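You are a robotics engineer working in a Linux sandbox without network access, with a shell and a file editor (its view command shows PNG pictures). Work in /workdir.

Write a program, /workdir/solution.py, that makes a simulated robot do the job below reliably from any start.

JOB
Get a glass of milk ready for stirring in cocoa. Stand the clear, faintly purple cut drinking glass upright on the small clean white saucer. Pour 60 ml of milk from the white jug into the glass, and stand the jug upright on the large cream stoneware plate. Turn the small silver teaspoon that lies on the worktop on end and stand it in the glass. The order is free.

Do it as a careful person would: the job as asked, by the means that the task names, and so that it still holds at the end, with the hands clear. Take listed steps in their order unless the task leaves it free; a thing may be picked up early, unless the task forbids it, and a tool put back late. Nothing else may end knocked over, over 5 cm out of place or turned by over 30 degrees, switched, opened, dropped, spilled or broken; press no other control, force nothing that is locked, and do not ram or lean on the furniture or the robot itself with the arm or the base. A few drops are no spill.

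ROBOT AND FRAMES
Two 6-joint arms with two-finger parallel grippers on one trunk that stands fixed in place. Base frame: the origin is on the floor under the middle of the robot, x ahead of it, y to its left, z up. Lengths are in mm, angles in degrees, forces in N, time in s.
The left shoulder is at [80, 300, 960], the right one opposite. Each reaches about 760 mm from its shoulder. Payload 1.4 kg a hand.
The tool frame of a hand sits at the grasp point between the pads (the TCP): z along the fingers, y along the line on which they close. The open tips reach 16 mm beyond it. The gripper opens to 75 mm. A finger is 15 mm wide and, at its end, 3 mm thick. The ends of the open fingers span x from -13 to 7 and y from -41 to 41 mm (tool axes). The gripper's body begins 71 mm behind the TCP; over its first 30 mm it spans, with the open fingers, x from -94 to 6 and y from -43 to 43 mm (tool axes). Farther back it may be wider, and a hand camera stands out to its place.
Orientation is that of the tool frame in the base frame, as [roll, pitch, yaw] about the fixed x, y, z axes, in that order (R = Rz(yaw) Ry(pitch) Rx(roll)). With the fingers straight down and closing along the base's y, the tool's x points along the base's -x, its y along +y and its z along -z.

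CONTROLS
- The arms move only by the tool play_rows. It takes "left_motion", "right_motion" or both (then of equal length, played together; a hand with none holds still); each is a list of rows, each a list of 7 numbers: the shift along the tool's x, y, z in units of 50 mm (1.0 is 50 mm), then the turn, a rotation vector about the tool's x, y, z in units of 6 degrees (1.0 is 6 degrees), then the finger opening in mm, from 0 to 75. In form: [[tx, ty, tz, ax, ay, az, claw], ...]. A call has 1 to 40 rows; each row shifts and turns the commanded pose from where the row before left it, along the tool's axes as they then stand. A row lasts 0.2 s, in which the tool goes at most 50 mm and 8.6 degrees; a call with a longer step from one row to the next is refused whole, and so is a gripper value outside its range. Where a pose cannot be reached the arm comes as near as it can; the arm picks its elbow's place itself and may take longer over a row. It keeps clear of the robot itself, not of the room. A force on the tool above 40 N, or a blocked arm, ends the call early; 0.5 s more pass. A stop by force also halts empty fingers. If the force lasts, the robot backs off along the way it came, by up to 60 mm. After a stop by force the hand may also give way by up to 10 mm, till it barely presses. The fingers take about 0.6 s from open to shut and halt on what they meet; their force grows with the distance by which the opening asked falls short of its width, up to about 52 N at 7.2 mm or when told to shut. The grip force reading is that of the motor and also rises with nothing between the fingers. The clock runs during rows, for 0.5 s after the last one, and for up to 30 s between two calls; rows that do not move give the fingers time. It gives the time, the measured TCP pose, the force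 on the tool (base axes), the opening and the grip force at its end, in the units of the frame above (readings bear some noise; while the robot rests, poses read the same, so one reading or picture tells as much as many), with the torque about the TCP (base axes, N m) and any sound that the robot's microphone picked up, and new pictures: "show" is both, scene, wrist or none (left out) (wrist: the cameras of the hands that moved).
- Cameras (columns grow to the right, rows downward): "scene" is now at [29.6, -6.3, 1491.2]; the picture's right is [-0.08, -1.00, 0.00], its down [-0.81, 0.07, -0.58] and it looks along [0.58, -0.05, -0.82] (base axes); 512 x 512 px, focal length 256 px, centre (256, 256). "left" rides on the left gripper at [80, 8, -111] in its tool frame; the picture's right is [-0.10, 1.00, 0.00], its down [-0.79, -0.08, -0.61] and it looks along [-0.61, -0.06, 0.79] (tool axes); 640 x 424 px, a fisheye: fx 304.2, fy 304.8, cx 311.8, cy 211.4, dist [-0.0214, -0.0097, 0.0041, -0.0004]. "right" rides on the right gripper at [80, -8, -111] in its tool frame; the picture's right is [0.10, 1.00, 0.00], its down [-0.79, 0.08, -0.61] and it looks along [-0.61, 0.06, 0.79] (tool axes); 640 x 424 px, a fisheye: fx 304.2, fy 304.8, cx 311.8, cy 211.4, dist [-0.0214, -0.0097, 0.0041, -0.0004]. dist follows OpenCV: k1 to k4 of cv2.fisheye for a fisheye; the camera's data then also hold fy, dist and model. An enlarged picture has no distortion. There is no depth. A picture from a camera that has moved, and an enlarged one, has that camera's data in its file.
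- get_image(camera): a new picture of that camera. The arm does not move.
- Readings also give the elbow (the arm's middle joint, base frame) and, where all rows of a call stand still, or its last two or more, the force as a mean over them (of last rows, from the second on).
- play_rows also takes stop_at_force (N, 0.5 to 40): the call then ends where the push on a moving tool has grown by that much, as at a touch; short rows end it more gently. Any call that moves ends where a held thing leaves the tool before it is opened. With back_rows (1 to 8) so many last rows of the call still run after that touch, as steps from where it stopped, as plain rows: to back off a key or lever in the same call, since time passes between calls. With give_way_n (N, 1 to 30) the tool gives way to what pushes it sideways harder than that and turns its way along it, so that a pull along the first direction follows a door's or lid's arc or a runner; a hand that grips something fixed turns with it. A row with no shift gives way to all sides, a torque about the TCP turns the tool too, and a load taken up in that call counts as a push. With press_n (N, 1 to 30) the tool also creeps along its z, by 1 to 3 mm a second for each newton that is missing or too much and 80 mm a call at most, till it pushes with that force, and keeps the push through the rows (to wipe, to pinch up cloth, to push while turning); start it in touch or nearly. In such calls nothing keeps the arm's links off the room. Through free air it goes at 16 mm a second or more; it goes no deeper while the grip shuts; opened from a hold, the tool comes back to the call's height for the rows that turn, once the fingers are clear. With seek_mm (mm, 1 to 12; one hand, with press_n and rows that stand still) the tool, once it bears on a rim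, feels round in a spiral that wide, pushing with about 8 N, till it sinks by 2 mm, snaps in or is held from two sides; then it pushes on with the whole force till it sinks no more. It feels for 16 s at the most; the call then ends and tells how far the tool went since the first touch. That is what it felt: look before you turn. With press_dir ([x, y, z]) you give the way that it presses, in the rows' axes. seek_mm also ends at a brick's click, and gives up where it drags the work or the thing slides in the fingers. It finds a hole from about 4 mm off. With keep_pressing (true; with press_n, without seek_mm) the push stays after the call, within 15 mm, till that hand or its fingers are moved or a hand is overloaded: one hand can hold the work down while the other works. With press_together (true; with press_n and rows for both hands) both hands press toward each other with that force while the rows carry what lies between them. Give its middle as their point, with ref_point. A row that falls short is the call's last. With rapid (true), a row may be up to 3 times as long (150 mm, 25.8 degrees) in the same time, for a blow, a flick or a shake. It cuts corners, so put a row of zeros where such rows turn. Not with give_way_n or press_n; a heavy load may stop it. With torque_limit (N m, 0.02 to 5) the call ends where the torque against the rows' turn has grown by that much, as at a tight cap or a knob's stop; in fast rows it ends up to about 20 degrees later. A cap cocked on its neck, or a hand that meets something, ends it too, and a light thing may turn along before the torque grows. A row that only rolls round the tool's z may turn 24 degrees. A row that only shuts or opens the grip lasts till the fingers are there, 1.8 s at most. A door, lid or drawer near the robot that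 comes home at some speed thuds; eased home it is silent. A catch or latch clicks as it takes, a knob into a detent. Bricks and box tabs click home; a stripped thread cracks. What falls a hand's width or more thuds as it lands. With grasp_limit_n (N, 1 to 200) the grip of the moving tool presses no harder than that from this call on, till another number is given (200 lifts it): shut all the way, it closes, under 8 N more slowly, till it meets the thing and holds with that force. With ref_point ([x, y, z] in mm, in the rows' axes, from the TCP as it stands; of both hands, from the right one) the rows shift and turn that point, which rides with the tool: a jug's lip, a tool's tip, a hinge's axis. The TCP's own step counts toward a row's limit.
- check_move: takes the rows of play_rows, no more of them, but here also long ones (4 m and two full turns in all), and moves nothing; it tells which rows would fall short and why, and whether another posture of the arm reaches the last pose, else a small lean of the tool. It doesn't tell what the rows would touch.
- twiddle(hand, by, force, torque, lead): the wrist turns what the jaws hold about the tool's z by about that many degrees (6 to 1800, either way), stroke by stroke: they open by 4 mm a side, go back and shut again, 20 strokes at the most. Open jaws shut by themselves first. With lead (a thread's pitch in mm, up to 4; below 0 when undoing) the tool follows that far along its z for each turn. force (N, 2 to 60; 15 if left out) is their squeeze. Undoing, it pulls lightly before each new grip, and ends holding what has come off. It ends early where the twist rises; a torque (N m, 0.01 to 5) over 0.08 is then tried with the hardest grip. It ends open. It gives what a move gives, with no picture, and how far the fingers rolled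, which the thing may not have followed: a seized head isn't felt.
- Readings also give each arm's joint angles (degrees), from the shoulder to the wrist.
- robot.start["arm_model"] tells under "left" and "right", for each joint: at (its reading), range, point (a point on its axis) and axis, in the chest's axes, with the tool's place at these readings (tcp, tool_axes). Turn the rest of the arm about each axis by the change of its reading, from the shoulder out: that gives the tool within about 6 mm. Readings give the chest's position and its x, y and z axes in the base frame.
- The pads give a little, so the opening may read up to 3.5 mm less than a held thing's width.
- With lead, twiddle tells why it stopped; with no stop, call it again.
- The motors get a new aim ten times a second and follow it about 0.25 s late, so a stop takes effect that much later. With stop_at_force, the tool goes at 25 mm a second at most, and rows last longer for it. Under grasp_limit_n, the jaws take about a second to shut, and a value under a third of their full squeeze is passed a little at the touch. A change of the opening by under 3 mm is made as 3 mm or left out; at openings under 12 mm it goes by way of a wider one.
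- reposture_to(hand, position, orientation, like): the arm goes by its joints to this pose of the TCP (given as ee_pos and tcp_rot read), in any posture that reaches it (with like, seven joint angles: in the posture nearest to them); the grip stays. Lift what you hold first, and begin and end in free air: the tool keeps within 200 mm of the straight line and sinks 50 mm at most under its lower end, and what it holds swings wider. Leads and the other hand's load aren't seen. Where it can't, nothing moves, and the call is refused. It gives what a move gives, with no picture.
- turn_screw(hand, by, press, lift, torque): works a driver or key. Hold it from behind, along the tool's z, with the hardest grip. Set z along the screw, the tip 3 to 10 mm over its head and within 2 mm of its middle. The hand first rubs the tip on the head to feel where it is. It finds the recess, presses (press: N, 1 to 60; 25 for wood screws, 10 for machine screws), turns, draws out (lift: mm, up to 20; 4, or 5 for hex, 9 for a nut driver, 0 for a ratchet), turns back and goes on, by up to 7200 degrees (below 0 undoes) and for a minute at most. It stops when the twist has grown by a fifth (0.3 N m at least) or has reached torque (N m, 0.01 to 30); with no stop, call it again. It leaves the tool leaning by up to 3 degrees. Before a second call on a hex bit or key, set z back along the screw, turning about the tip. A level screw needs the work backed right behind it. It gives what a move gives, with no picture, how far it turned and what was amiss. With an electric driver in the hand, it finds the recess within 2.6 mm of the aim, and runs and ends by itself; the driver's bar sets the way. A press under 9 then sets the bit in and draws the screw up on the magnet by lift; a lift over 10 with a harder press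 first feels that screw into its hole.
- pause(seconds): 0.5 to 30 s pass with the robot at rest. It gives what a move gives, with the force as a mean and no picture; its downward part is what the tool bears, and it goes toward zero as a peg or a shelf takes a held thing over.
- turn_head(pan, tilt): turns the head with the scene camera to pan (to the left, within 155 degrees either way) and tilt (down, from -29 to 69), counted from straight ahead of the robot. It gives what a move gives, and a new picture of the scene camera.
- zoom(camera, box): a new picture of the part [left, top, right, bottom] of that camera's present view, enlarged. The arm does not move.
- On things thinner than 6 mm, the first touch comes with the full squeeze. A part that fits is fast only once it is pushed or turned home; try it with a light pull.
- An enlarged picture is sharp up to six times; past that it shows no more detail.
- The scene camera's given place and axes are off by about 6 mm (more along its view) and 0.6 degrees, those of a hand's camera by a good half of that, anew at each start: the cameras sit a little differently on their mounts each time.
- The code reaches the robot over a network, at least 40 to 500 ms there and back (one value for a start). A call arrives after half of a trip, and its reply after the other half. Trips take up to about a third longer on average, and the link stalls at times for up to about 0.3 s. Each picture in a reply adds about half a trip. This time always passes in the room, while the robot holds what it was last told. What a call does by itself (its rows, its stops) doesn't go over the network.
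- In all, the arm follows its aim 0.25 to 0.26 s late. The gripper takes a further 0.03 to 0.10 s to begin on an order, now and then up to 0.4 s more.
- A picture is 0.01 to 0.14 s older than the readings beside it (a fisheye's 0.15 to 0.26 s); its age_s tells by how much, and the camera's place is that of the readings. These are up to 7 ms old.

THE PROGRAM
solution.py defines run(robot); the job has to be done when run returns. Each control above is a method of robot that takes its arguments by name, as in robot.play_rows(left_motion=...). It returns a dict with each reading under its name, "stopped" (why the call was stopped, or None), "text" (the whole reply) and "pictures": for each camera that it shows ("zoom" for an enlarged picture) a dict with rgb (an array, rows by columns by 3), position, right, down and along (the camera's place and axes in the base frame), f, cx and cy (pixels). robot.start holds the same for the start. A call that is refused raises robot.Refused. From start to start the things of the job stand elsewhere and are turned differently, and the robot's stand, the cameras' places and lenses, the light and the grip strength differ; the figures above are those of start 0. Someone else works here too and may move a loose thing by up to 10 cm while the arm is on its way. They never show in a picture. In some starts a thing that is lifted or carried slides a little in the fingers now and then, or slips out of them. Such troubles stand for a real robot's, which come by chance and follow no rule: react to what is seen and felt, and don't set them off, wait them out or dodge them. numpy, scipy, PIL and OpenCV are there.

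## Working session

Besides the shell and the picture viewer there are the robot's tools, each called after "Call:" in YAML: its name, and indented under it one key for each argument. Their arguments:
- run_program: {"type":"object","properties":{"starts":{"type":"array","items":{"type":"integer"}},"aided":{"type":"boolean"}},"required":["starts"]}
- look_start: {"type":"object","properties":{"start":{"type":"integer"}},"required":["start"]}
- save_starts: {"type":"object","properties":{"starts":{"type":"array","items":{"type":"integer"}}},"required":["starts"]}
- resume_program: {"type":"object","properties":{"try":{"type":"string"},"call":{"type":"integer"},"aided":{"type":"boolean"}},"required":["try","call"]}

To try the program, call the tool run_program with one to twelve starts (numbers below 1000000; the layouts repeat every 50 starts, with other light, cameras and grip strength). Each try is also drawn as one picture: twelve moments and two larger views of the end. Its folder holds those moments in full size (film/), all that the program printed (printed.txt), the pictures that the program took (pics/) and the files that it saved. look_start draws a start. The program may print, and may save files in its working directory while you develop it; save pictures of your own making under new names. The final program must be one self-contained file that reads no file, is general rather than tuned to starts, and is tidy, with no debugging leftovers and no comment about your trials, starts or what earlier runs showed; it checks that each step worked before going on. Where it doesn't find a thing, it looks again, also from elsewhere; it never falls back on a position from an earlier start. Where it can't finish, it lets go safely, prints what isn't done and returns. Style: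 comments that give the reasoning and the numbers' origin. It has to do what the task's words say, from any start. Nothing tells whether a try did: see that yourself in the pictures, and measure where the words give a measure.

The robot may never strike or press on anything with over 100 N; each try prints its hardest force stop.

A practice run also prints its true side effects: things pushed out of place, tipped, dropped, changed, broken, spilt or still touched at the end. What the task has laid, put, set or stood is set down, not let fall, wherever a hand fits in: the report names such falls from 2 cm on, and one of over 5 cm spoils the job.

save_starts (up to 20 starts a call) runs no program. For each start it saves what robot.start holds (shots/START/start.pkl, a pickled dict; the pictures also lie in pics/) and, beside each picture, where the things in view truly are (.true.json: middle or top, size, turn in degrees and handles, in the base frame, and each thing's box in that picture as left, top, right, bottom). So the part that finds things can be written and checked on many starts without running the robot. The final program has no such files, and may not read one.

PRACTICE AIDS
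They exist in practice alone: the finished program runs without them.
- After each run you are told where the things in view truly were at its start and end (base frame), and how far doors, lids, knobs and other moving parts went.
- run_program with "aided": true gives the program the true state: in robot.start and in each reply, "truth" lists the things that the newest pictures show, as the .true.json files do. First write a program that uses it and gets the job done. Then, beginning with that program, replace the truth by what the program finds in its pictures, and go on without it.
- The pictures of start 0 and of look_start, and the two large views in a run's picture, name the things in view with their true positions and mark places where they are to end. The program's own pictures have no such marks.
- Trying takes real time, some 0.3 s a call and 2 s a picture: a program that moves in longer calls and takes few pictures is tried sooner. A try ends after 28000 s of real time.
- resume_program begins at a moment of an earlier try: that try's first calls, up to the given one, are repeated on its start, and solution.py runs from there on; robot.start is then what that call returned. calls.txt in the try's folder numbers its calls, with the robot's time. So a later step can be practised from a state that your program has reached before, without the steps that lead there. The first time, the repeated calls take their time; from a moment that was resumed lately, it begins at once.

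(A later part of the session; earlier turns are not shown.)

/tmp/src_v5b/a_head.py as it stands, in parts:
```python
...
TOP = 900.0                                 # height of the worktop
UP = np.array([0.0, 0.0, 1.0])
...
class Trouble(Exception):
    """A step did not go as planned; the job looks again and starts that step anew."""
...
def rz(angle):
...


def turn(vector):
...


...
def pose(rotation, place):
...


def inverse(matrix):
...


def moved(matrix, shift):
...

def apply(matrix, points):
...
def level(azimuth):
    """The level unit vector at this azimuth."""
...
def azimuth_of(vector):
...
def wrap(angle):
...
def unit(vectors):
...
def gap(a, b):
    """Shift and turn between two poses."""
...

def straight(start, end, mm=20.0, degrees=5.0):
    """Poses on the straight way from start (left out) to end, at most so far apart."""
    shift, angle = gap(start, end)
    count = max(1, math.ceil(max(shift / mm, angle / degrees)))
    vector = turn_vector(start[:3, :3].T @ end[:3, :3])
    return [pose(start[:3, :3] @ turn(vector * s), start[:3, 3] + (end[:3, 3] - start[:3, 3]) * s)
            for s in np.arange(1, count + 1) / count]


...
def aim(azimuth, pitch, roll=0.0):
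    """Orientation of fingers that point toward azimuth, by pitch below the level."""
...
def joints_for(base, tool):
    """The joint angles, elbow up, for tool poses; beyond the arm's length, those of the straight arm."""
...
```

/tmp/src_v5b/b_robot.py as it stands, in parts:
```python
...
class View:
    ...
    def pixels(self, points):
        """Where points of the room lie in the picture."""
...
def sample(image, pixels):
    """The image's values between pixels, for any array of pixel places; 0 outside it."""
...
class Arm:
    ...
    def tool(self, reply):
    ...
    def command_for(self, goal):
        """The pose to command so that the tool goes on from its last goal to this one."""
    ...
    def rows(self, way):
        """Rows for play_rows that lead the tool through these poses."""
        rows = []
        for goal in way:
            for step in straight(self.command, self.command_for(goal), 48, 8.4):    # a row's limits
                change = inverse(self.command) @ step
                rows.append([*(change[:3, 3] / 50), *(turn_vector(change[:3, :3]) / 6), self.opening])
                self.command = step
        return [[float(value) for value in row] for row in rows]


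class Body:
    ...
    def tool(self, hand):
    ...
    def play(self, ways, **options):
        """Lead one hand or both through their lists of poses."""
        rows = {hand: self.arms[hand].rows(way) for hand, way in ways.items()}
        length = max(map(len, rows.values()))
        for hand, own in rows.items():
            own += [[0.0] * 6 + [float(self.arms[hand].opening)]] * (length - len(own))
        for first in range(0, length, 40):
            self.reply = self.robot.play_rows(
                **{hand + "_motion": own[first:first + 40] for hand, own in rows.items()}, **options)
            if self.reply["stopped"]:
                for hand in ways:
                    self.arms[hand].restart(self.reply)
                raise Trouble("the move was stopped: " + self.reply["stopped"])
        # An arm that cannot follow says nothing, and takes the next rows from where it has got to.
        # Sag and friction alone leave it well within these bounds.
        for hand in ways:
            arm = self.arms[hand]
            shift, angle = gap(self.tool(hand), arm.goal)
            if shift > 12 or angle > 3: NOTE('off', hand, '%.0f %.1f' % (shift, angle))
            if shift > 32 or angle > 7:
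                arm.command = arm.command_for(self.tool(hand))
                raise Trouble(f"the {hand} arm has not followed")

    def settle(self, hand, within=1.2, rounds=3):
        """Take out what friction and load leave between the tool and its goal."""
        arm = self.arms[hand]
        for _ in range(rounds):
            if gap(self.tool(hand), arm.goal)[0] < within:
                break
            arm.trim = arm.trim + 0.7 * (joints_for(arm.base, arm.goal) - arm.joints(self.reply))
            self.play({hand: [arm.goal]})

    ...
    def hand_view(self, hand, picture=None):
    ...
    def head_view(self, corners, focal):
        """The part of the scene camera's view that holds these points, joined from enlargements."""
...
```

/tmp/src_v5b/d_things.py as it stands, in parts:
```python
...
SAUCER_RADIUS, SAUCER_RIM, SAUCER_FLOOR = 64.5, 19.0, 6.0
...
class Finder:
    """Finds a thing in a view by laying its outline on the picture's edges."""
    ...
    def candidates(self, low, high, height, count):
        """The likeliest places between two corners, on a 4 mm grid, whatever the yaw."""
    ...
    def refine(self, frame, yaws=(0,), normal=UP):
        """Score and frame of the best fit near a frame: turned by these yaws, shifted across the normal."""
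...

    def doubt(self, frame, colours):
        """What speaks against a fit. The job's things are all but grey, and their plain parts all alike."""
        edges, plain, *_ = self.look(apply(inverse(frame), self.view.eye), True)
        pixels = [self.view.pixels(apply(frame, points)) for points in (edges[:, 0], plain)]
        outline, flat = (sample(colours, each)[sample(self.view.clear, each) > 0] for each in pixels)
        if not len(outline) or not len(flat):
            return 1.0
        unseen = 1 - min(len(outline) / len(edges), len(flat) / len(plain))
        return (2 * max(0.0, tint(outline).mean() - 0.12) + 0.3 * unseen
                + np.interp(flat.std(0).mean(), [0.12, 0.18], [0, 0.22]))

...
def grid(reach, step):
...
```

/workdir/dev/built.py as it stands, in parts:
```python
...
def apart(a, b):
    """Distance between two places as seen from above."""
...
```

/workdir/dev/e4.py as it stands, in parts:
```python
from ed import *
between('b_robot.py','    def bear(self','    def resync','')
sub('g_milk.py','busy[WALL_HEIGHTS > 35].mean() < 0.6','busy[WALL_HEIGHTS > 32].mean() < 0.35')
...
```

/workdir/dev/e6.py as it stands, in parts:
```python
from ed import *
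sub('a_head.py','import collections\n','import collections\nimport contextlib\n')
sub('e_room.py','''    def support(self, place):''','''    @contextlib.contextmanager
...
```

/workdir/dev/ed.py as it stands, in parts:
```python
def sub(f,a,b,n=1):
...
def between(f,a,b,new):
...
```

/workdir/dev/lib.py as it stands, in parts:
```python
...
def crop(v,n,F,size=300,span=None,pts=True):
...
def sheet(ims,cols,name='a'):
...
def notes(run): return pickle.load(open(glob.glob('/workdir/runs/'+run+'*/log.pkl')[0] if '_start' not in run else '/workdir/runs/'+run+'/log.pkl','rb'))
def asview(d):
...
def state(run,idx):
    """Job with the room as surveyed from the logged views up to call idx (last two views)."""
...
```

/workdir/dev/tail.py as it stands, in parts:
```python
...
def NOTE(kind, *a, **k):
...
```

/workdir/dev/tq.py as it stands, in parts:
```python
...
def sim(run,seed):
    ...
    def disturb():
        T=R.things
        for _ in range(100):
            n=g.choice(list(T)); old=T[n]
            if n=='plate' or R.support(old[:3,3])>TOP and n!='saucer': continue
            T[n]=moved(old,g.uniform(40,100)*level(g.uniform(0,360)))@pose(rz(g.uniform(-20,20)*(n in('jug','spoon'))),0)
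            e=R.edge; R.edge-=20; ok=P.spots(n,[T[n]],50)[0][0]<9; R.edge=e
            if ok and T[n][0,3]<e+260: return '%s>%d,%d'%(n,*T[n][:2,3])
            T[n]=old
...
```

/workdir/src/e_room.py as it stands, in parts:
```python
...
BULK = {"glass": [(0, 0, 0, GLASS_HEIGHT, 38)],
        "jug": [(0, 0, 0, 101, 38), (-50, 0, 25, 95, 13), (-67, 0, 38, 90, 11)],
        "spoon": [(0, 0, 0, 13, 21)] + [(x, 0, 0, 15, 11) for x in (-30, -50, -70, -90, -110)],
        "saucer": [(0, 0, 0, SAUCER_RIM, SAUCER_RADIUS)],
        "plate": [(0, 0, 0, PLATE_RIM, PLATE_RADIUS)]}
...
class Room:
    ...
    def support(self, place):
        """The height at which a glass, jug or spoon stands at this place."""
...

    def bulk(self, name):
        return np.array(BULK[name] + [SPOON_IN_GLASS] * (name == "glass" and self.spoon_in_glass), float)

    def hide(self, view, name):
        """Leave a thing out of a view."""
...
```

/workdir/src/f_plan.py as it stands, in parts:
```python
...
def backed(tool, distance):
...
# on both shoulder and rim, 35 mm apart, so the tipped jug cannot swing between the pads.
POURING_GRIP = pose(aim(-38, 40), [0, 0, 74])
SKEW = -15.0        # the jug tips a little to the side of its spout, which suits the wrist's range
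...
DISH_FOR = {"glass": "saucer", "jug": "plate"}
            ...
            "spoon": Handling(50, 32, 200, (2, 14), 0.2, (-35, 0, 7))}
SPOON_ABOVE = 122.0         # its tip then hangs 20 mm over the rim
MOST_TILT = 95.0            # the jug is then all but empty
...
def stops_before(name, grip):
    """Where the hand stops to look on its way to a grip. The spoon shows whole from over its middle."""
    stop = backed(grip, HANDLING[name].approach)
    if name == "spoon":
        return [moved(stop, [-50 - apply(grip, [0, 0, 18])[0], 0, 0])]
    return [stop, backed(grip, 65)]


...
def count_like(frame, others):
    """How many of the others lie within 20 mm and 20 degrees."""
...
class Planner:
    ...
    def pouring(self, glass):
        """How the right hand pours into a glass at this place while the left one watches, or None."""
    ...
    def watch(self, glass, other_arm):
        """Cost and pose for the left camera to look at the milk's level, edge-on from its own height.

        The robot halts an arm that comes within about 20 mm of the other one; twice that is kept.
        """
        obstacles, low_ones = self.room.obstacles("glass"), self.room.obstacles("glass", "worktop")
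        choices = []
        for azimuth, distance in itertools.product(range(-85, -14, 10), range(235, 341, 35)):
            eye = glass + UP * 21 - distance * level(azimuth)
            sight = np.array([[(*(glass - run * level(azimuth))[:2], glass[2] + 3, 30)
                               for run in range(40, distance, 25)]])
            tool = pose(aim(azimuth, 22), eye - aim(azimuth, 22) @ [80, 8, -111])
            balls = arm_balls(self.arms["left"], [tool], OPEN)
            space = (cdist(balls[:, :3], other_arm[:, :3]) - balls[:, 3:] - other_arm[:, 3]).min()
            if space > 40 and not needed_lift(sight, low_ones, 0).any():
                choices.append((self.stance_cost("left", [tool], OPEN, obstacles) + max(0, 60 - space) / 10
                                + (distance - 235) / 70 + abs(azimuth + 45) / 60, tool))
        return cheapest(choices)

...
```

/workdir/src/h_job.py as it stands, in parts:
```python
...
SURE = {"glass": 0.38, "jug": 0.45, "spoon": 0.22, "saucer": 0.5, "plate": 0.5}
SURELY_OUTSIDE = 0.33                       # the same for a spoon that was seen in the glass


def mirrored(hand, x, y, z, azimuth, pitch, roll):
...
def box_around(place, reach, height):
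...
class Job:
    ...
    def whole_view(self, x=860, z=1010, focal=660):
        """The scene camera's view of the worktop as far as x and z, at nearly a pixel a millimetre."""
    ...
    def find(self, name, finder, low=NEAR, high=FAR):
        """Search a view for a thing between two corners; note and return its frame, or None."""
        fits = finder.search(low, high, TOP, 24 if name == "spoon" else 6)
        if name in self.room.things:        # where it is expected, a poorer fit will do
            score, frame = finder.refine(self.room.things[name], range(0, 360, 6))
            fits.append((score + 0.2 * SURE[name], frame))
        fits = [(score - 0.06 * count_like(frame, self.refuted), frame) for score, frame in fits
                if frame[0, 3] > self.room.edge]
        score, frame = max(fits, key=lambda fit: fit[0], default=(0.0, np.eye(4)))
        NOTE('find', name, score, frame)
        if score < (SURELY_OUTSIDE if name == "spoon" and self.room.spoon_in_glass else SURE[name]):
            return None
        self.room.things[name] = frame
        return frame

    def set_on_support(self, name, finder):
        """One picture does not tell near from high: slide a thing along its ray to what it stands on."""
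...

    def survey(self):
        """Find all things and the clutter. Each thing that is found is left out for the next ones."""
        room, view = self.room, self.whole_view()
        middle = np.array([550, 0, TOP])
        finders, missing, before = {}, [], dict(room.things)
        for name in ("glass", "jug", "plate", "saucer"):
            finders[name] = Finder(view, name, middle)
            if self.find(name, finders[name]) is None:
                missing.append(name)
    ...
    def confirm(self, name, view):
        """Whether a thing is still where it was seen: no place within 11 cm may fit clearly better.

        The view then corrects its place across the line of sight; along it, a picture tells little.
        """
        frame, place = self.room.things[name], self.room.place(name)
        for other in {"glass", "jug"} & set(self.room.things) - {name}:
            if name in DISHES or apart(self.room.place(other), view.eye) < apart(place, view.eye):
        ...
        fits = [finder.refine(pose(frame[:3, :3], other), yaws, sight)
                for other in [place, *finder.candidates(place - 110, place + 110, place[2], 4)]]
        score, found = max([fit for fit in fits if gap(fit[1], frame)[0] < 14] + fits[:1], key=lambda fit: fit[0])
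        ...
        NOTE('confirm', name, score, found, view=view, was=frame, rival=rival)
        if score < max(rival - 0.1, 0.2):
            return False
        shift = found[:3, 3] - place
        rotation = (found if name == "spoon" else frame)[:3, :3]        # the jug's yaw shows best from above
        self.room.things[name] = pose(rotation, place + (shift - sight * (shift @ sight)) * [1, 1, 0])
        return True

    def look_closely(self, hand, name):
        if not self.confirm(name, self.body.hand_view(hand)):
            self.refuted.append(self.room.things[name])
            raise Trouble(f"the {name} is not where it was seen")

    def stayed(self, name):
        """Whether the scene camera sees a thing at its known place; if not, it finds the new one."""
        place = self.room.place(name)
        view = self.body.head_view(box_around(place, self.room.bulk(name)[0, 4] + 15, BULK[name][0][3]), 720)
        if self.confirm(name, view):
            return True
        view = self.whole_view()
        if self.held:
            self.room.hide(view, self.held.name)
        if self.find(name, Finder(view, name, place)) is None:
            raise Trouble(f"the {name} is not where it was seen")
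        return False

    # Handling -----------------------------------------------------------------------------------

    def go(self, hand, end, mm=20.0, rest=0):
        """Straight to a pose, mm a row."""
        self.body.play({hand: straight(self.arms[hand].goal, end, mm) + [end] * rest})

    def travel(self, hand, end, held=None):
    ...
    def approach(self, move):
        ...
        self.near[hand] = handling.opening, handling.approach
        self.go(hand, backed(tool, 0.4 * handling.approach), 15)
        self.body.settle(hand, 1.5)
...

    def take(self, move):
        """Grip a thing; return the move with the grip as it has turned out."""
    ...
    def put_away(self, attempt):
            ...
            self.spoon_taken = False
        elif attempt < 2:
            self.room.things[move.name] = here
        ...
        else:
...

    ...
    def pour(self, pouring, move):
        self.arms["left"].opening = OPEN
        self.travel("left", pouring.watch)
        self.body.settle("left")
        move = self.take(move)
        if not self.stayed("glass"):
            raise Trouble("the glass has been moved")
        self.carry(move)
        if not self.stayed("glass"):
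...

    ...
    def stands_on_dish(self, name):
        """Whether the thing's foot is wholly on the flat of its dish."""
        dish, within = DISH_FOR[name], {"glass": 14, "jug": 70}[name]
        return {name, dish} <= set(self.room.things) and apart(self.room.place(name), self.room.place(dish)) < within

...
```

```bash
cd /workdir/dev; cat > t59.py <<'EOF'
from lib import *
for d in sorted(glob.glob('../runs/02[3-7]_start*')):
    run=d.split('/')[-1]
    try: L,N=notes(run)
    except Exception: continue
    last=None
    for j,(i,kind,a,k) in enumerate(N):
        if kind=='view' and k['truth']['glass'] and k['truth']['saucer']:
            g,s=k['truth']['glass'],k['truth']['saucer']
            if apart(g[0],s[0])<70:
                f={n[2][0]:n[2] for n in N[j+1:j+6] if n[1]=='find'}
                if 'glass' in f and 'saucer' in f:
                    key=tuple(g[0])
                    if key!=last: print(run[:3],run[9:].ljust(3),i,'true',(g[0]-s[0])[:2],'tilt',g[2],'seen',(f['glass'][2]-f['saucer'][2])[:2,3].round(),'%.2f %.2f'%(f['glass'][1],f['saucer'][1]))
                    last=key
EOF
python t59.py
```

```text
023 3   250 true [-2. -2.] tilt 0 seen [ 2. -1.] 0.44 1.04
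024 0   225 true [-2. -1.] tilt 0 seen [-5. -1.] 0.82 0.93
024 10  236 true [ 2. -3.] tilt 0 seen [ 4. -2.] 0.63 1.07
024 19  352 true [-23. -58.] tilt 8 seen [-430.    4.] 0.25 0.28
024 24  204 true [3. 2.] tilt 0 seen [6. 3.] 0.43 0.87
024 32  533 true [ 2. -1.] tilt 0 seen [ 3. -2.] 0.48 1.07
024 8   260 true [ 1. -1.] tilt 0 seen [ 4. -2.] 0.54 1.06
025 14  242 true [-1. -1.] tilt 0 seen [-2. -1.] 0.72 1.07
025 19  213 true [ 1. -2.] tilt 0 seen [ 3. -2.] 0.57 1.06
025 2   317 true [ 0. -3.] tilt 0 seen [-2. -3.] 0.59 1.05
025 24  370 true [0. 3.] tilt 0 seen [0. 3.] 0.64 1.05
025 3   224 true [-3.  0.] tilt 0 seen [1. 0.] 0.56 0.97
025 39  324 true [1. 2.] tilt 0 seen [-1.  2.] 0.53 1.09
025 58  234 true [-1. -1.] tilt 0 seen [ 0. -1.] 0.48 1.05
025 6   250 true [ 0. -2.] tilt 0 seen [-2. -3.] 0.64 1.07
025 7   203 true [-2. -1.] tilt 0 seen [-3. -1.] 0.56 0.99
026 1   195 true [ 1. -2.] tilt 0 seen [-1. -3.] 0.83 1.07
026 13  192 true [0. 0.] tilt 0 seen [3. 2.] 0.71 0.85
026 16  199 true [2. 1.] tilt 3 seen [ 2. -2.] 0.69 0.98
026 20  209 true [-1.  3.] tilt 0 seen [-2.  4.] 0.61 0.98
026 25  193 true [-2.  0.] tilt 0 seen [-1. -1.] 0.78 1.06
026 28  219 true [-2.  0.] tilt 0 seen [-1. -1.] 0.81 1.08
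026 32  301 true [-2. -1.] tilt 0 seen [-4. -2.] 0.68 1.06
026 36  199 true [-2. -1.] tilt 0 seen [-1. -1.] 0.75 1.07
026 37  205 true [-1. -1.] tilt 0 seen [-3. -2.] 0.78 1.05
026 79  286 true [-1.  0.] tilt 0 seen [-3.  0.] 0.76 1.06
026 9   407 true [ 0. -1.] tilt 0 seen [-3. -0.] 0.81 0.97
027 12  303 true [-1.  3.] tilt 0 seen [-3.  2.] 0.79 0.95
027 15  190 true [2. 0.] tilt 0 seen [1. 1.] 0.66 1.05
027 21  216 true [-3.  0.] tilt 0 seen [-4.  0.] 0.64 1.04
027 22  205 true [ 0. -3.] tilt 0 seen [-1. -2.] 0.49 1.07
027 23  267 true [ 2. -1.] tilt 0 seen [-3.  0.] 0.60 1.06
027 26  248 true [-1.  0.] tilt 0 seen [-2. -2.] 0.63 1.07
027 35  193 true [-1.  2.] tilt 0 seen [1. 2.] 0.65 1.05
027 4   197 true [ 0. -1.] tilt 0 seen [-1. -1.] 0.38 1.07
027 9   258 true [0. 1.] tilt 0 seen [-3.  0.] 0.80 0.88
```

```bash
cd /workdir/dev; cp -r ../src /tmp/src_v6; grep -n "support\|DISHES\|failed\|confirm(\|SAUCER_\|PLATE_" ../src/*.py | cut -c1-190
```

```text
../src/d_things.py:20:SAUCER_RADIUS, SAUCER_RIM, SAUCER_FLOOR = 64.5, 19.0, 6.0
../src/d_things.py:21:PLATE_RADIUS, PLATE_RIM, PLATE_FLOOR = 139.5, 23.0, 8.0
../src/d_things.py:115:    return Look(circle_edges(SAUCER_RADIUS, SAUCER_RIM, 64), ring(47, 14, 24))
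../src/d_things.py:119:    return Look(circle_edges(PLATE_RADIUS, PLATE_RIM, 96), ring(118, 19, 32))
../src/e_room.py:11:        "saucer": [(0, 0, 0, SAUCER_RIM, SAUCER_RADIUS)],
../src/e_room.py:12:        "plate": [(0, 0, 0, PLATE_RIM, PLATE_RADIUS)]}
../src/e_room.py:14:DISHES = {"saucer": (SAUCER_RADIUS, SAUCER_FLOOR), "plate": (PLATE_RADIUS, PLATE_FLOOR)}
../src/e_room.py:80:    def support(self, place):
../src/e_room.py:82:        for dish, (radius, floor) in DISHES.items():
../src/f_plan.py:108:        self.failed = []                    # tool poses of grips that came to nothing
../src/f_plan.py:141:            picks += [(cost + extra + 1.5 * count_like(frame @ grip, self.failed), hand, grip)
../src/f_plan.py:254:        middle = self.room.place(dish) + UP * DISHES[dish][1]
../src/f_plan.py:266:                + 1.5 * count_like(frame @ POURING_GRIP, self.failed))
../src/h_job.py:101:    def set_on_support(self, name, finder):
../src/h_job.py:105:        rise = self.room.support(frame[:3, 3]) - frame[2, 3]
../src/h_job.py:125:            if dish in missing and dish in before and apart(room.place(name), before[dish][:3, 3]) < DISHES[dish][0] + 30:
../src/h_job.py:128:            self.set_on_support(name, finders[name])
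../src/h_job.py:153:                for other in set(self.room.things) - set(DISHES):
../src/h_job.py:158:                    if name not in DISHES:
../src/h_job.py:159:                        self.set_on_support(name, finder)
../src/h_job.py:165:    def confirm(self, name, view):
../src/h_job.py:172:            if name in DISHES or apart(self.room.place(other), view.eye) < apart(place, view.eye):
../src/h_job.py:189:        if not self.confirm(name, self.body.hand_view(hand)):
../src/h_job.py:197:        if self.confirm(name, view):
../src/h_job.py:266:        self.plan.failed.append(self.room.things[name] @ move.grip)
../src/h_job.py:271:        self.plan.failed.pop()
../src/h_job.py:357:        """Set the held thing down on a safe spot; if that has failed twice, right where it is."""
../src/h_job.py:371:            place = [*here[:2, 3], self.room.support(here[:3, 3])]
```

```bash
cd /workdir/dev; cat > t60.py <<'EOF'
from lib import *
rows=[]
for d in sorted(glob.glob('../runs/02[5-7]_start*')):
    run=d.split('/')[-1]
    try: L,N=notes(run)
    except Exception: continue
    for i,kind,a,k in N:
        if kind=='leg' and a[0]>50:
            h='left' if 'left_motion' in L[i][1] else 'right'
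            p=next(L[j][2] for j in range(i-1,0,-1) if 'left_ee_pos' in L[j][2])
            q0,q1=np.array(p[h+'_joint angles']),np.array(L[i][2][h+'_joint angles']); n=len(L[i][1][h+'_motion'])
            rows.append((min(q0[3],q1[3]),abs(q1[3]-q0[3])/n,abs(a[1][2]),L[i][1] and n))
A=np.array(rows)
for lo,hi in ((0,35),(35,50),(50,70),(70,100),(100,180)):
    o=[]
    for a,b in ((0,1),(1,2),(2,3),(3,4.5),(4.5,6),(6,8),(8,30)):
        m=(A[:,0]>=lo)&(A[:,0]<hi)&(A[:,1]>=a)&(A[:,1]<b)
        o.append('%3d:%4.1f/%2.0f'%(m.sum(),A[m,2].mean(),A[m,2].max()) if m.any() else ' '*11)
    print('%3d-%3d'%(lo,hi),' | '.join(o))
EOF
python t60.py
```

```text
  0- 35   5:12.6/14 |  11: 6.6/22 |  10: 7.4/18 |   2:16.7/26 |   1: 6.2/ 6 |   7: 7.8/21 |  12: 9.4/31
 35- 50  17: 4.5/11 |  23: 3.4/ 8 |  12: 5.2/10 |  14: 4.6/13 |  12: 5.1/ 9 |  14: 6.0/16 |   7: 5.0/ 7
 50- 70  61: 3.5/10 |  54: 3.2/ 8 |  30: 4.2/12 |  29: 3.6/ 7 |  17: 3.5/ 6 |   7: 4.2/ 6 |   2: 4.1/ 5
 70-100 245: 2.7/28 | 137: 2.3/30 |  58: 2.3/10 |  62: 2.5/ 9 |   9: 2.1/ 4 |   3: 1.5/ 3 |            
100-180 145: 1.8/25 |  35: 1.3/ 5 |   7: 1.7/ 3 |   2: 2.2/ 4 |             |             |            
```

```bash
cd /workdir/dev; cat > e2.py <<'EOF'
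from ed import *
sub('a_head.py','''def straight(start, end, mm=20.0, degrees=5.0):
    """Poses on the straight way from start (left out) to end, at most so far apart."""
    shift, angle = gap(start, end)
    count = max(1, math.ceil(max(shift / mm, angle / degrees)))''','''def straight(start, end, mm=20.0, degrees=5.0, least=1):
    """Poses on the straight way from start (left out) to end, at most so far apart."""
    shift, angle = gap(start, end)
    count = math.ceil(max(1, least, shift / mm, angle / degrees))''')
sub('b_robot.py','''            for step in straight(self.command, self.command_for(goal), 48, 8.4):    # a row's limits
''','''            command = self.command_for(goal)
            # The elbow of a stretched arm races for a small step, and a load then sets the arm swinging.
            elbow = joints_for(self.read_base, np.array([self.command, command]))[:, 2]
            least = np.ptp(elbow) / 2.5 if self.load > 1 and elbow.min() < 50 else 1
            for step in straight(self.command, command, 48, 8.4, least):            # a row's limits
''')
between('b_robot.py','''        # An arm that cannot follow says nothing''','''    def settle(''','''        for hand in ways:
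            arm = self.arms[hand]
            shift, angle = gap(self.tool(hand), arm.goal)
            if shift > 12 or angle > 3: NOTE('off', hand, '%.0f %.1f' % (shift, angle))
            if self.astray(hand) and arm.load > 1:          # it may only be swinging
                self.reply = self.robot.pause(seconds=2)
            if self.astray(hand):
                arm.command = arm.command_for(self.tool(hand))
                raise Trouble(f"the {hand} arm has not followed")

    def astray(self, hand):
        """Whether the tool is farther from its goal than sag and friction explain.

        An arm that cannot follow is not stopped, and takes the next rows from where it has got to.
        """
        shift, angle = gap(self.tool(hand), self.arms[hand].goal)
        return shift > 32 or angle > 7

''')
# dishes
sub('d_things.py','''SAUCER_RADIUS, SAUCER_RIM, SAUCER_FLOOR = 64.5, 19.0, 6.0
PLATE_RADIUS, PLATE_RIM, PLATE_FLOOR = 139.5, 23.0, 8.0
''','''SAUCER_RADIUS, SAUCER_RIM = 64.5, 19.0
PLATE_RADIUS, PLATE_RIM = 139.5, 23.0
Dish = collections.namedtuple("Dish", "radii heights")                          # of its upper side
DISHES = {"saucer": Dish((36, 47, SAUCER_RADIUS), (6, 14, SAUCER_RIM)),
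          "plate": Dish((88, 100, PLATE_RADIUS), (8, 17, PLATE_RIM))}
''')
sub('e_room.py','''DISHES = {"saucer": (SAUCER_RADIUS, SAUCER_FLOOR), "plate": (PLATE_RADIUS, PLATE_FLOOR)}
''','''FOOT = 30.0                                 # about the radius on which glass and jug stand
''')
between('e_room.py','''    def support(self, place):''','''    def bulk(self''','''    def seated(self, frame):
        """The frame in which a glass or jug stands at that spot; on a dish's slope it leans inward."""
        place, upright = frame[:3, 3], rz(azimuth_of(frame[:3, 1]) - 90)
        for name, dish in DISHES.items():
            if name in self.things and (off := apart(place, self.place(name))) < dish.radii[-1] + FOOT - 10:
                inner, outer = off - FOOT, min(off + FOOT, dish.radii[-1])
                low, high = np.interp([inner, outer], *dish)
                slope = (high - low) / (outer - inner)
                lean = math.degrees(math.atan(slope)) * level(azimuth_of(self.place(name) - place) + 90)
                return pose(turn(lean) @ upright, [*place[:2], TOP + low + FOOT * slope])
        return pose(upright, [*place[:2], TOP])

''')
sub('f_plan.py','UP * DISHES[dish][1]','UP * DISHES[dish].heights[0]')
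sub('f_plan.py','''        self.failed = []                    # tool poses of grips that came to nothing
''','''        self.tried = []                     # tool poses that were used; a new attempt prefers others
''')
sub('f_plan.py','self.failed','self.tried',0)
sub('f_plan.py','''                                + (distance - 235) / 70 + abs(azimuth + 45) / 60, tool))''','''                                + (distance - 235) / 70 + abs(azimuth + 45) / 60 + count_like(tool, self.tried), tool))''')
sub('f_plan.py','POURING_GRIP = pose(aim(-38, 40), [0, 0, 74])','POURING_GRIP = pose(aim(-36, 40), [0, 0, 74])')
sub('f_plan.py','''    return [stop, backed(grip, 65)]''','''    return [stop, moved(backed(grip, 65), HIGH_APPROACH * UP)]''')
sub('f_plan.py','''SPOON_ABOVE = 122.0 ''','''HIGH_APPROACH = 6.0         # a hand comes in this much too high, lest it brush the jug's handle
SPOON_ABOVE = 122.0 ''')
sub('h_job.py','''        self.go(hand, backed(tool, 0.4 * handling.approach), 15)''','''        self.go(hand, moved(backed(tool, 0.4 * handling.approach), HIGH_APPROACH * UP), 15)''')
sub('h_job.py','self.plan.failed.append(','self.plan.tried.append(')
sub('h_job.py','''        self.plan.failed.pop()
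''','')
between('h_job.py','''        if name in self.room.things:        # where it is expected''','''        fits = [(score - 0.06''','''        if name in self.room.things:        # where it is expected, a poorer fit will do
            fits.append(finder.refine(self.room.things[name], range(0, 360, 6)))
            fits = [(score + 0.2 * SURE[name] * (apart(frame[:3, 3], self.room.place(name)) < MOVED), frame)
                    for score, frame in fits]
''')
sub('h_job.py','''SURELY_OUTSIDE = 0.33                       # the same for a spoon that was seen in the glass
''','''SURELY_OUTSIDE = 0.33                       # the same for a spoon that was seen in the glass
MOVED = 110.0                               # someone else moves a thing by up to 10 cm
''')
between('h_job.py','''    def set_on_support(self''','''    def survey(self''','''    def seat(self, name, finder):
        """One picture does not tell near from high: slide a thing along its ray till it stands on its dish."""
        found = self.room.things[name]
        if self.room.seated(found)[2, 3] > TOP:
            middle = apply(found, 50 * UP)
            sight = unit(finder.view.eye - middle)
            frames = [self.room.seated(moved(found, shift)) for shift in grid(36, 3)]
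            frame = min(frames, key=lambda each: np.linalg.norm(np.cross(apply(each, 50 * UP) - middle, sight)))
            self.room.things[name] = finder.refine(frame, range(0, 360, 6))[1]

''')
sub('h_job.py','''            if dish in missing and dish in before and apart(room.place(name), before[dish][:3, 3]) < DISHES[dish][0] + 30:
''','''            if (dish in missing and dish in before
                    and apart(room.place(name), before[dish][:3, 3]) < DISHES[dish].radii[-1] + FOOT):
''')
sub('h_job.py','self.set_on_support(name, finders[name])','self.seat(name, finders[name])')
sub('h_job.py','''                    if name not in DISHES:
                        self.set_on_support(name, finder)''','''                    if name in DISH_FOR:
                        self.seat(name, finder)''')
between('h_job.py','''    def confirm(self''','''        frame, place = self.room.things[name]''','''    def confirm(self, name, view):
        """A thing's frame if it is still where it was seen, so that no place nearby fits clearly better.

        The view corrects its place across the line of sight; along it, a picture tells little.
        """
''')
sub('h_job.py','finder.candidates(place - 110, place + 110, place[2], 4)','finder.candidates(place - MOVED, place + MOVED, place[2], 4)')
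between('h_job.py','''        if score < max(rival - 0.1, 0.2):''','''    # Handling ----''','''        if score < max(rival - 0.1, 0.2):
            return None
        shift = found[:3, 3] - place
        rotation = (found if name == "spoon" else frame)[:3, :3]        # the jug's yaw shows best from above
        return pose(rotation, place + (shift - sight * (shift @ sight)) * [1, 1, 0])

    def look_closely(self, hand, name):
        frame = self.confirm(name, self.body.hand_view(hand))
        if frame is None:
            self.refuted.append(self.room.things[name])
            raise Trouble(f"the {name} is not where it was seen")
        self.room.things[name] = frame

    def stayed(self, name):
        """Whether a thing is at its known place, by the scene camera; if not, that finds the new one."""
        place = self.room.place(name)
        view = self.body.head_view(box_around(place, self.room.bulk(name)[0, 4] + 15, BULK[name][0][3]), 720)
        if (frame := self.confirm(name, view)) is not None:
            self.room.things[name] = frame
            return True
        view = self.whole_view()
        self.room.hide(view, self.held.name)
        finder = Finder(view, name, place)
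        if self.find(name, finder, place - MOVED, place + MOVED) is not None:
            return False
        if finder.shown(self.room.things[name]) > 0.5:
            raise Trouble(f"the {name} is not where it was seen")
        return True                         # an arm hides its place, and it is nowhere else

''')
sub('d_things.py','''    def doubt(self, frame, colours):''','''    def shown(self, frame):
        """The share of the thing's outline that nothing hides in this frame."""
        edges = self.look(apply(inverse(frame), self.view.eye), True).edges
        return np.mean(sample(self.view.clear, self.view.pixels(apply(frame, edges[:, 0]))) > 0)

    def doubt(self, frame, colours):''')
sub('h_job.py','''        """Set the held thing down on a safe spot; if that has failed twice, right where it is."""''','''        """Set the held thing down on a safe spot; if that has failed thrice, right where it is."""''')
sub('h_job.py','elif attempt < 2:','elif attempt < 3:')
sub('h_job.py','''            place = [*here[:2, 3], self.room.support(here[:3, 3])]
            move = move._replace(target=pose(rz(azimuth_of(here[:3, 1]) - 90), place))
''','''            move = move._replace(target=self.room.seated(here))
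''')
sub('h_job.py','''        self.travel("left", pouring.watch)
        self.body.settle("left")
        move = self.take(move)
        if not self.stayed("glass"):
            raise Trouble("the glass has been moved")
''','''        self.plan.tried.append(pouring.watch)
        self.travel("left", pouring.watch)
        self.body.settle("left")
        move = self.take(move)
        if self.confirm("glass", self.body.hand_view("left")) is None:      # the right arm may hide it from above
            raise Trouble("the glass has been moved")
''')
sub('h_job.py','''dish, within = DISH_FOR[name], {"glass": 14, "jug": 70}[name]''','''dish, within = DISH_FOR[name], {"glass": 14, "jug": 64}[name]''')
sub('h_job.py','''        """Whether the thing's foot is wholly on the flat of its dish."""''','''        """Whether the thing stands so far within its dish that the slope tilts it by under 6 degrees."""''')
EOF
python e2.py; sed -i 's/R.support(old\[:3,3\])>TOP/old[2,3]>TOP/' tq.py; cat > t61.py <<'EOF'
from lib import *
ims=[]
for run,i,n in (('023_start0',457,'jug'),('023_start0',572,'jug'),('023_start0',898,'jug'),('023_start19',354,'jug'),('023_start29',383,'jug'),('023_start5',358,'jug'),('023_start5',454,'jug'),('027_start52',303,'jug'),('024_start19',352,'glass'),('027_start4',197,'glass'),('026_start16',199,'glass'),('027_start52',213,'jug')):
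    L,N=notes(run); S.NOTE=lambda *a,**k:None
    views=[(j,k) for j,kind,a,k in N if kind=='view' and j<=i]
    J=state(run,views[-2][0]); k=views[-1][1]; v=asview(dict(k['view'],clear=k['view']['clear'].copy())); J.whole_view=lambda:v
    t=k['truth'][n]; J.room.things[n]=pose(np.eye(3),t[0]+[30,30,0])
    sc={}; S.NOTE=lambda kind,*a,**k: sc.update({a[0]:a[1]})
    try: J.survey()
    except Trouble as e: print(run,i,e,sc); continue
    F=J.room.things[n]; c=next(x for j in range(i,0,-1) for x in L[j][2].get('truth') or [] if x['name']=={'jug':'milk jug','glass':'drinking glass'}[n])
    mid=apply(F,[-20,0,50] if n=='jug' else [0,0,55]); d=DISH_FOR[n]
    print(run,i,n,'%.2f'%sc[n],'mid err',(mid-c['centre']).round(),'dish err',(J.room.place(d)-k['truth'][d][0])[:2].round(),'yaw err %.0f'%wrap(azimuth_of(F[:3,0])-t[1]),'tilt %.0f true %d'%(np.degrees(np.arccos(F[2,2])),t[2]),'off %.0f'%apart(F[:3,3],J.room.place(d)))
    v.clear[:]=1; ims.append(crop(v,n,F))
sheet(ims,4)
EOF
python t61.py
```

```text
023_start0 457 jug 0.95 mid err [-11. -51.  -1.] dish err [-5.  6.] yaw err -2 tilt 0 true 0 off 8
023_start0 572 jug 0.95 mid err [-9. -4. -1.] dish err [-5.  6.] yaw err -2 tilt 0 true 0 off 8
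023_start0 898 jug 0.95 mid err [-19.  -1.  -1.] dish err [-5.  6.] yaw err -2 tilt 0 true 0 off 8
023_start19 354 jug 0.86 mid err [  8. -66.   0.] dish err [-5.  1.] yaw err -2 tilt 0 true 0 off 4
023_start29 383 jug 0.89 mid err [-10. -58.   0.] dish err [-6.  3.] yaw err 0 tilt 0 true 0 off 3
023_start5 358 jug 0.94 mid err [  0. -56.  -1.] dish err [0. 2.] yaw err -2 tilt 0 true 0 off 6
023_start5 454 jug 0.94 mid err [ -5. -67.   0.] dish err [0. 2.] yaw err -2 tilt 0 true 0 off 6
027_start52 303 jug 0.60 mid err [ 4. -5. -6.] dish err [-3.  0.] yaw err 4 tilt 12 true 8 off 130Traceback (most recent call last):
  File "/workdir/dev/t61.py", line 6, in <module>
    J=state(run,views[-2][0]); k=views[-1][1]; v=asview(dict(k['view'],clear=k['view']['clear'].copy())); J.whole_view=lambda:v
  File "/workdir/dev/lib.py", line 56, in state
    v=asview(dict(k['view'],clear=k['view']['clear'].copy())); J.whole_view=lambda:v; J.look_around=lambda n:False; J.survey(); J.truth=k['truth']
                                                                                                                    ~~~~~~~~^^
  File "/workdir/dev/built.py", line 1593, in survey
    raise Trouble(f"the {name} is not to be seen")
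built.Trouble: the glass is not to be seen
```

```bash
cd /workdir; ls; wc -l src/*.py; cat dev/t61.py; cat dev/mk.sh
```

```text
__pycache__
dev
k0.py
pics
runs
shots
solution.py
src
start0
tab.py
v
   178 src/a_head.py
   274 src/b_robot.py
   159 src/c_calibrate.py
   236 src/d_things.py
   159 src/e_room.py
   402 src/f_plan.py
    35 src/g_milk.py
   552 src/h_job.py
  1995 total
from lib import *
ims=[]
for run,i,n in (('023_start0',457,'jug'),('023_start0',572,'jug'),('023_start0',898,'jug'),('023_start19',354,'jug'),('023_start29',383,'jug'),('023_start5',358,'jug'),('023_start5',454,'jug'),('027_start52',303,'jug'),('024_start19',352,'glass'),('027_start4',197,'glass'),('026_start16',199,'glass'),('027_start52',213,'jug')):
    L,N=notes(run); S.NOTE=lambda *a,**k:None
    views=[(j,k) for j,kind,a,k in N if kind=='view' and j<=i]
    J=state(run,views[-2][0]); k=views[-1][1]; v=asview(dict(k['view'],clear=k['view']['clear'].copy())); J.whole_view=lambda:v
    t=k['truth'][n]; J.room.things[n]=pose(np.eye(3),t[0]+[30,30,0])
    sc={}; S.NOTE=lambda kind,*a,**k: sc.update({a[0]:a[1]})
    try: J.survey()
    except Trouble as e: print(run,i,e,sc); continue
    F=J.room.things[n]; c=next(x for j in range(i,0,-1) for x in L[j][2].get('truth') or [] if x['name']=={'jug':'milk jug','glass':'drinking glass'}[n])
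    mid=apply(F,[-20,0,50] if n=='jug' else [0,0,55]); d=DISH_FOR[n]
    print(run,i,n,'%.2f'%sc[n],'mid err',(mid-c['centre']).round(),'dish err',(J.room.place(d)-k['truth'][d][0])[:2].round(),'yaw err %.0f'%wrap(azimuth_of(F[:3,0])-t[1]),'tilt %.0f true %d'%(np.degrees(np.arccos(F[2,2])),t[2]),'off %.0f'%apart(F[:3,3],J.room.place(d)))
    v.clear[:]=1; ims.append(crop(v,n,F))
sheet(ims,4)
#!/bin/bash
cd /workdir; cat src/[a-z]_*.py "$@" dev/tail.py > solution.py; python -m pyflakes solution.py 2>/dev/null || python -m py_compile solution.py; wc -l solution.py
```

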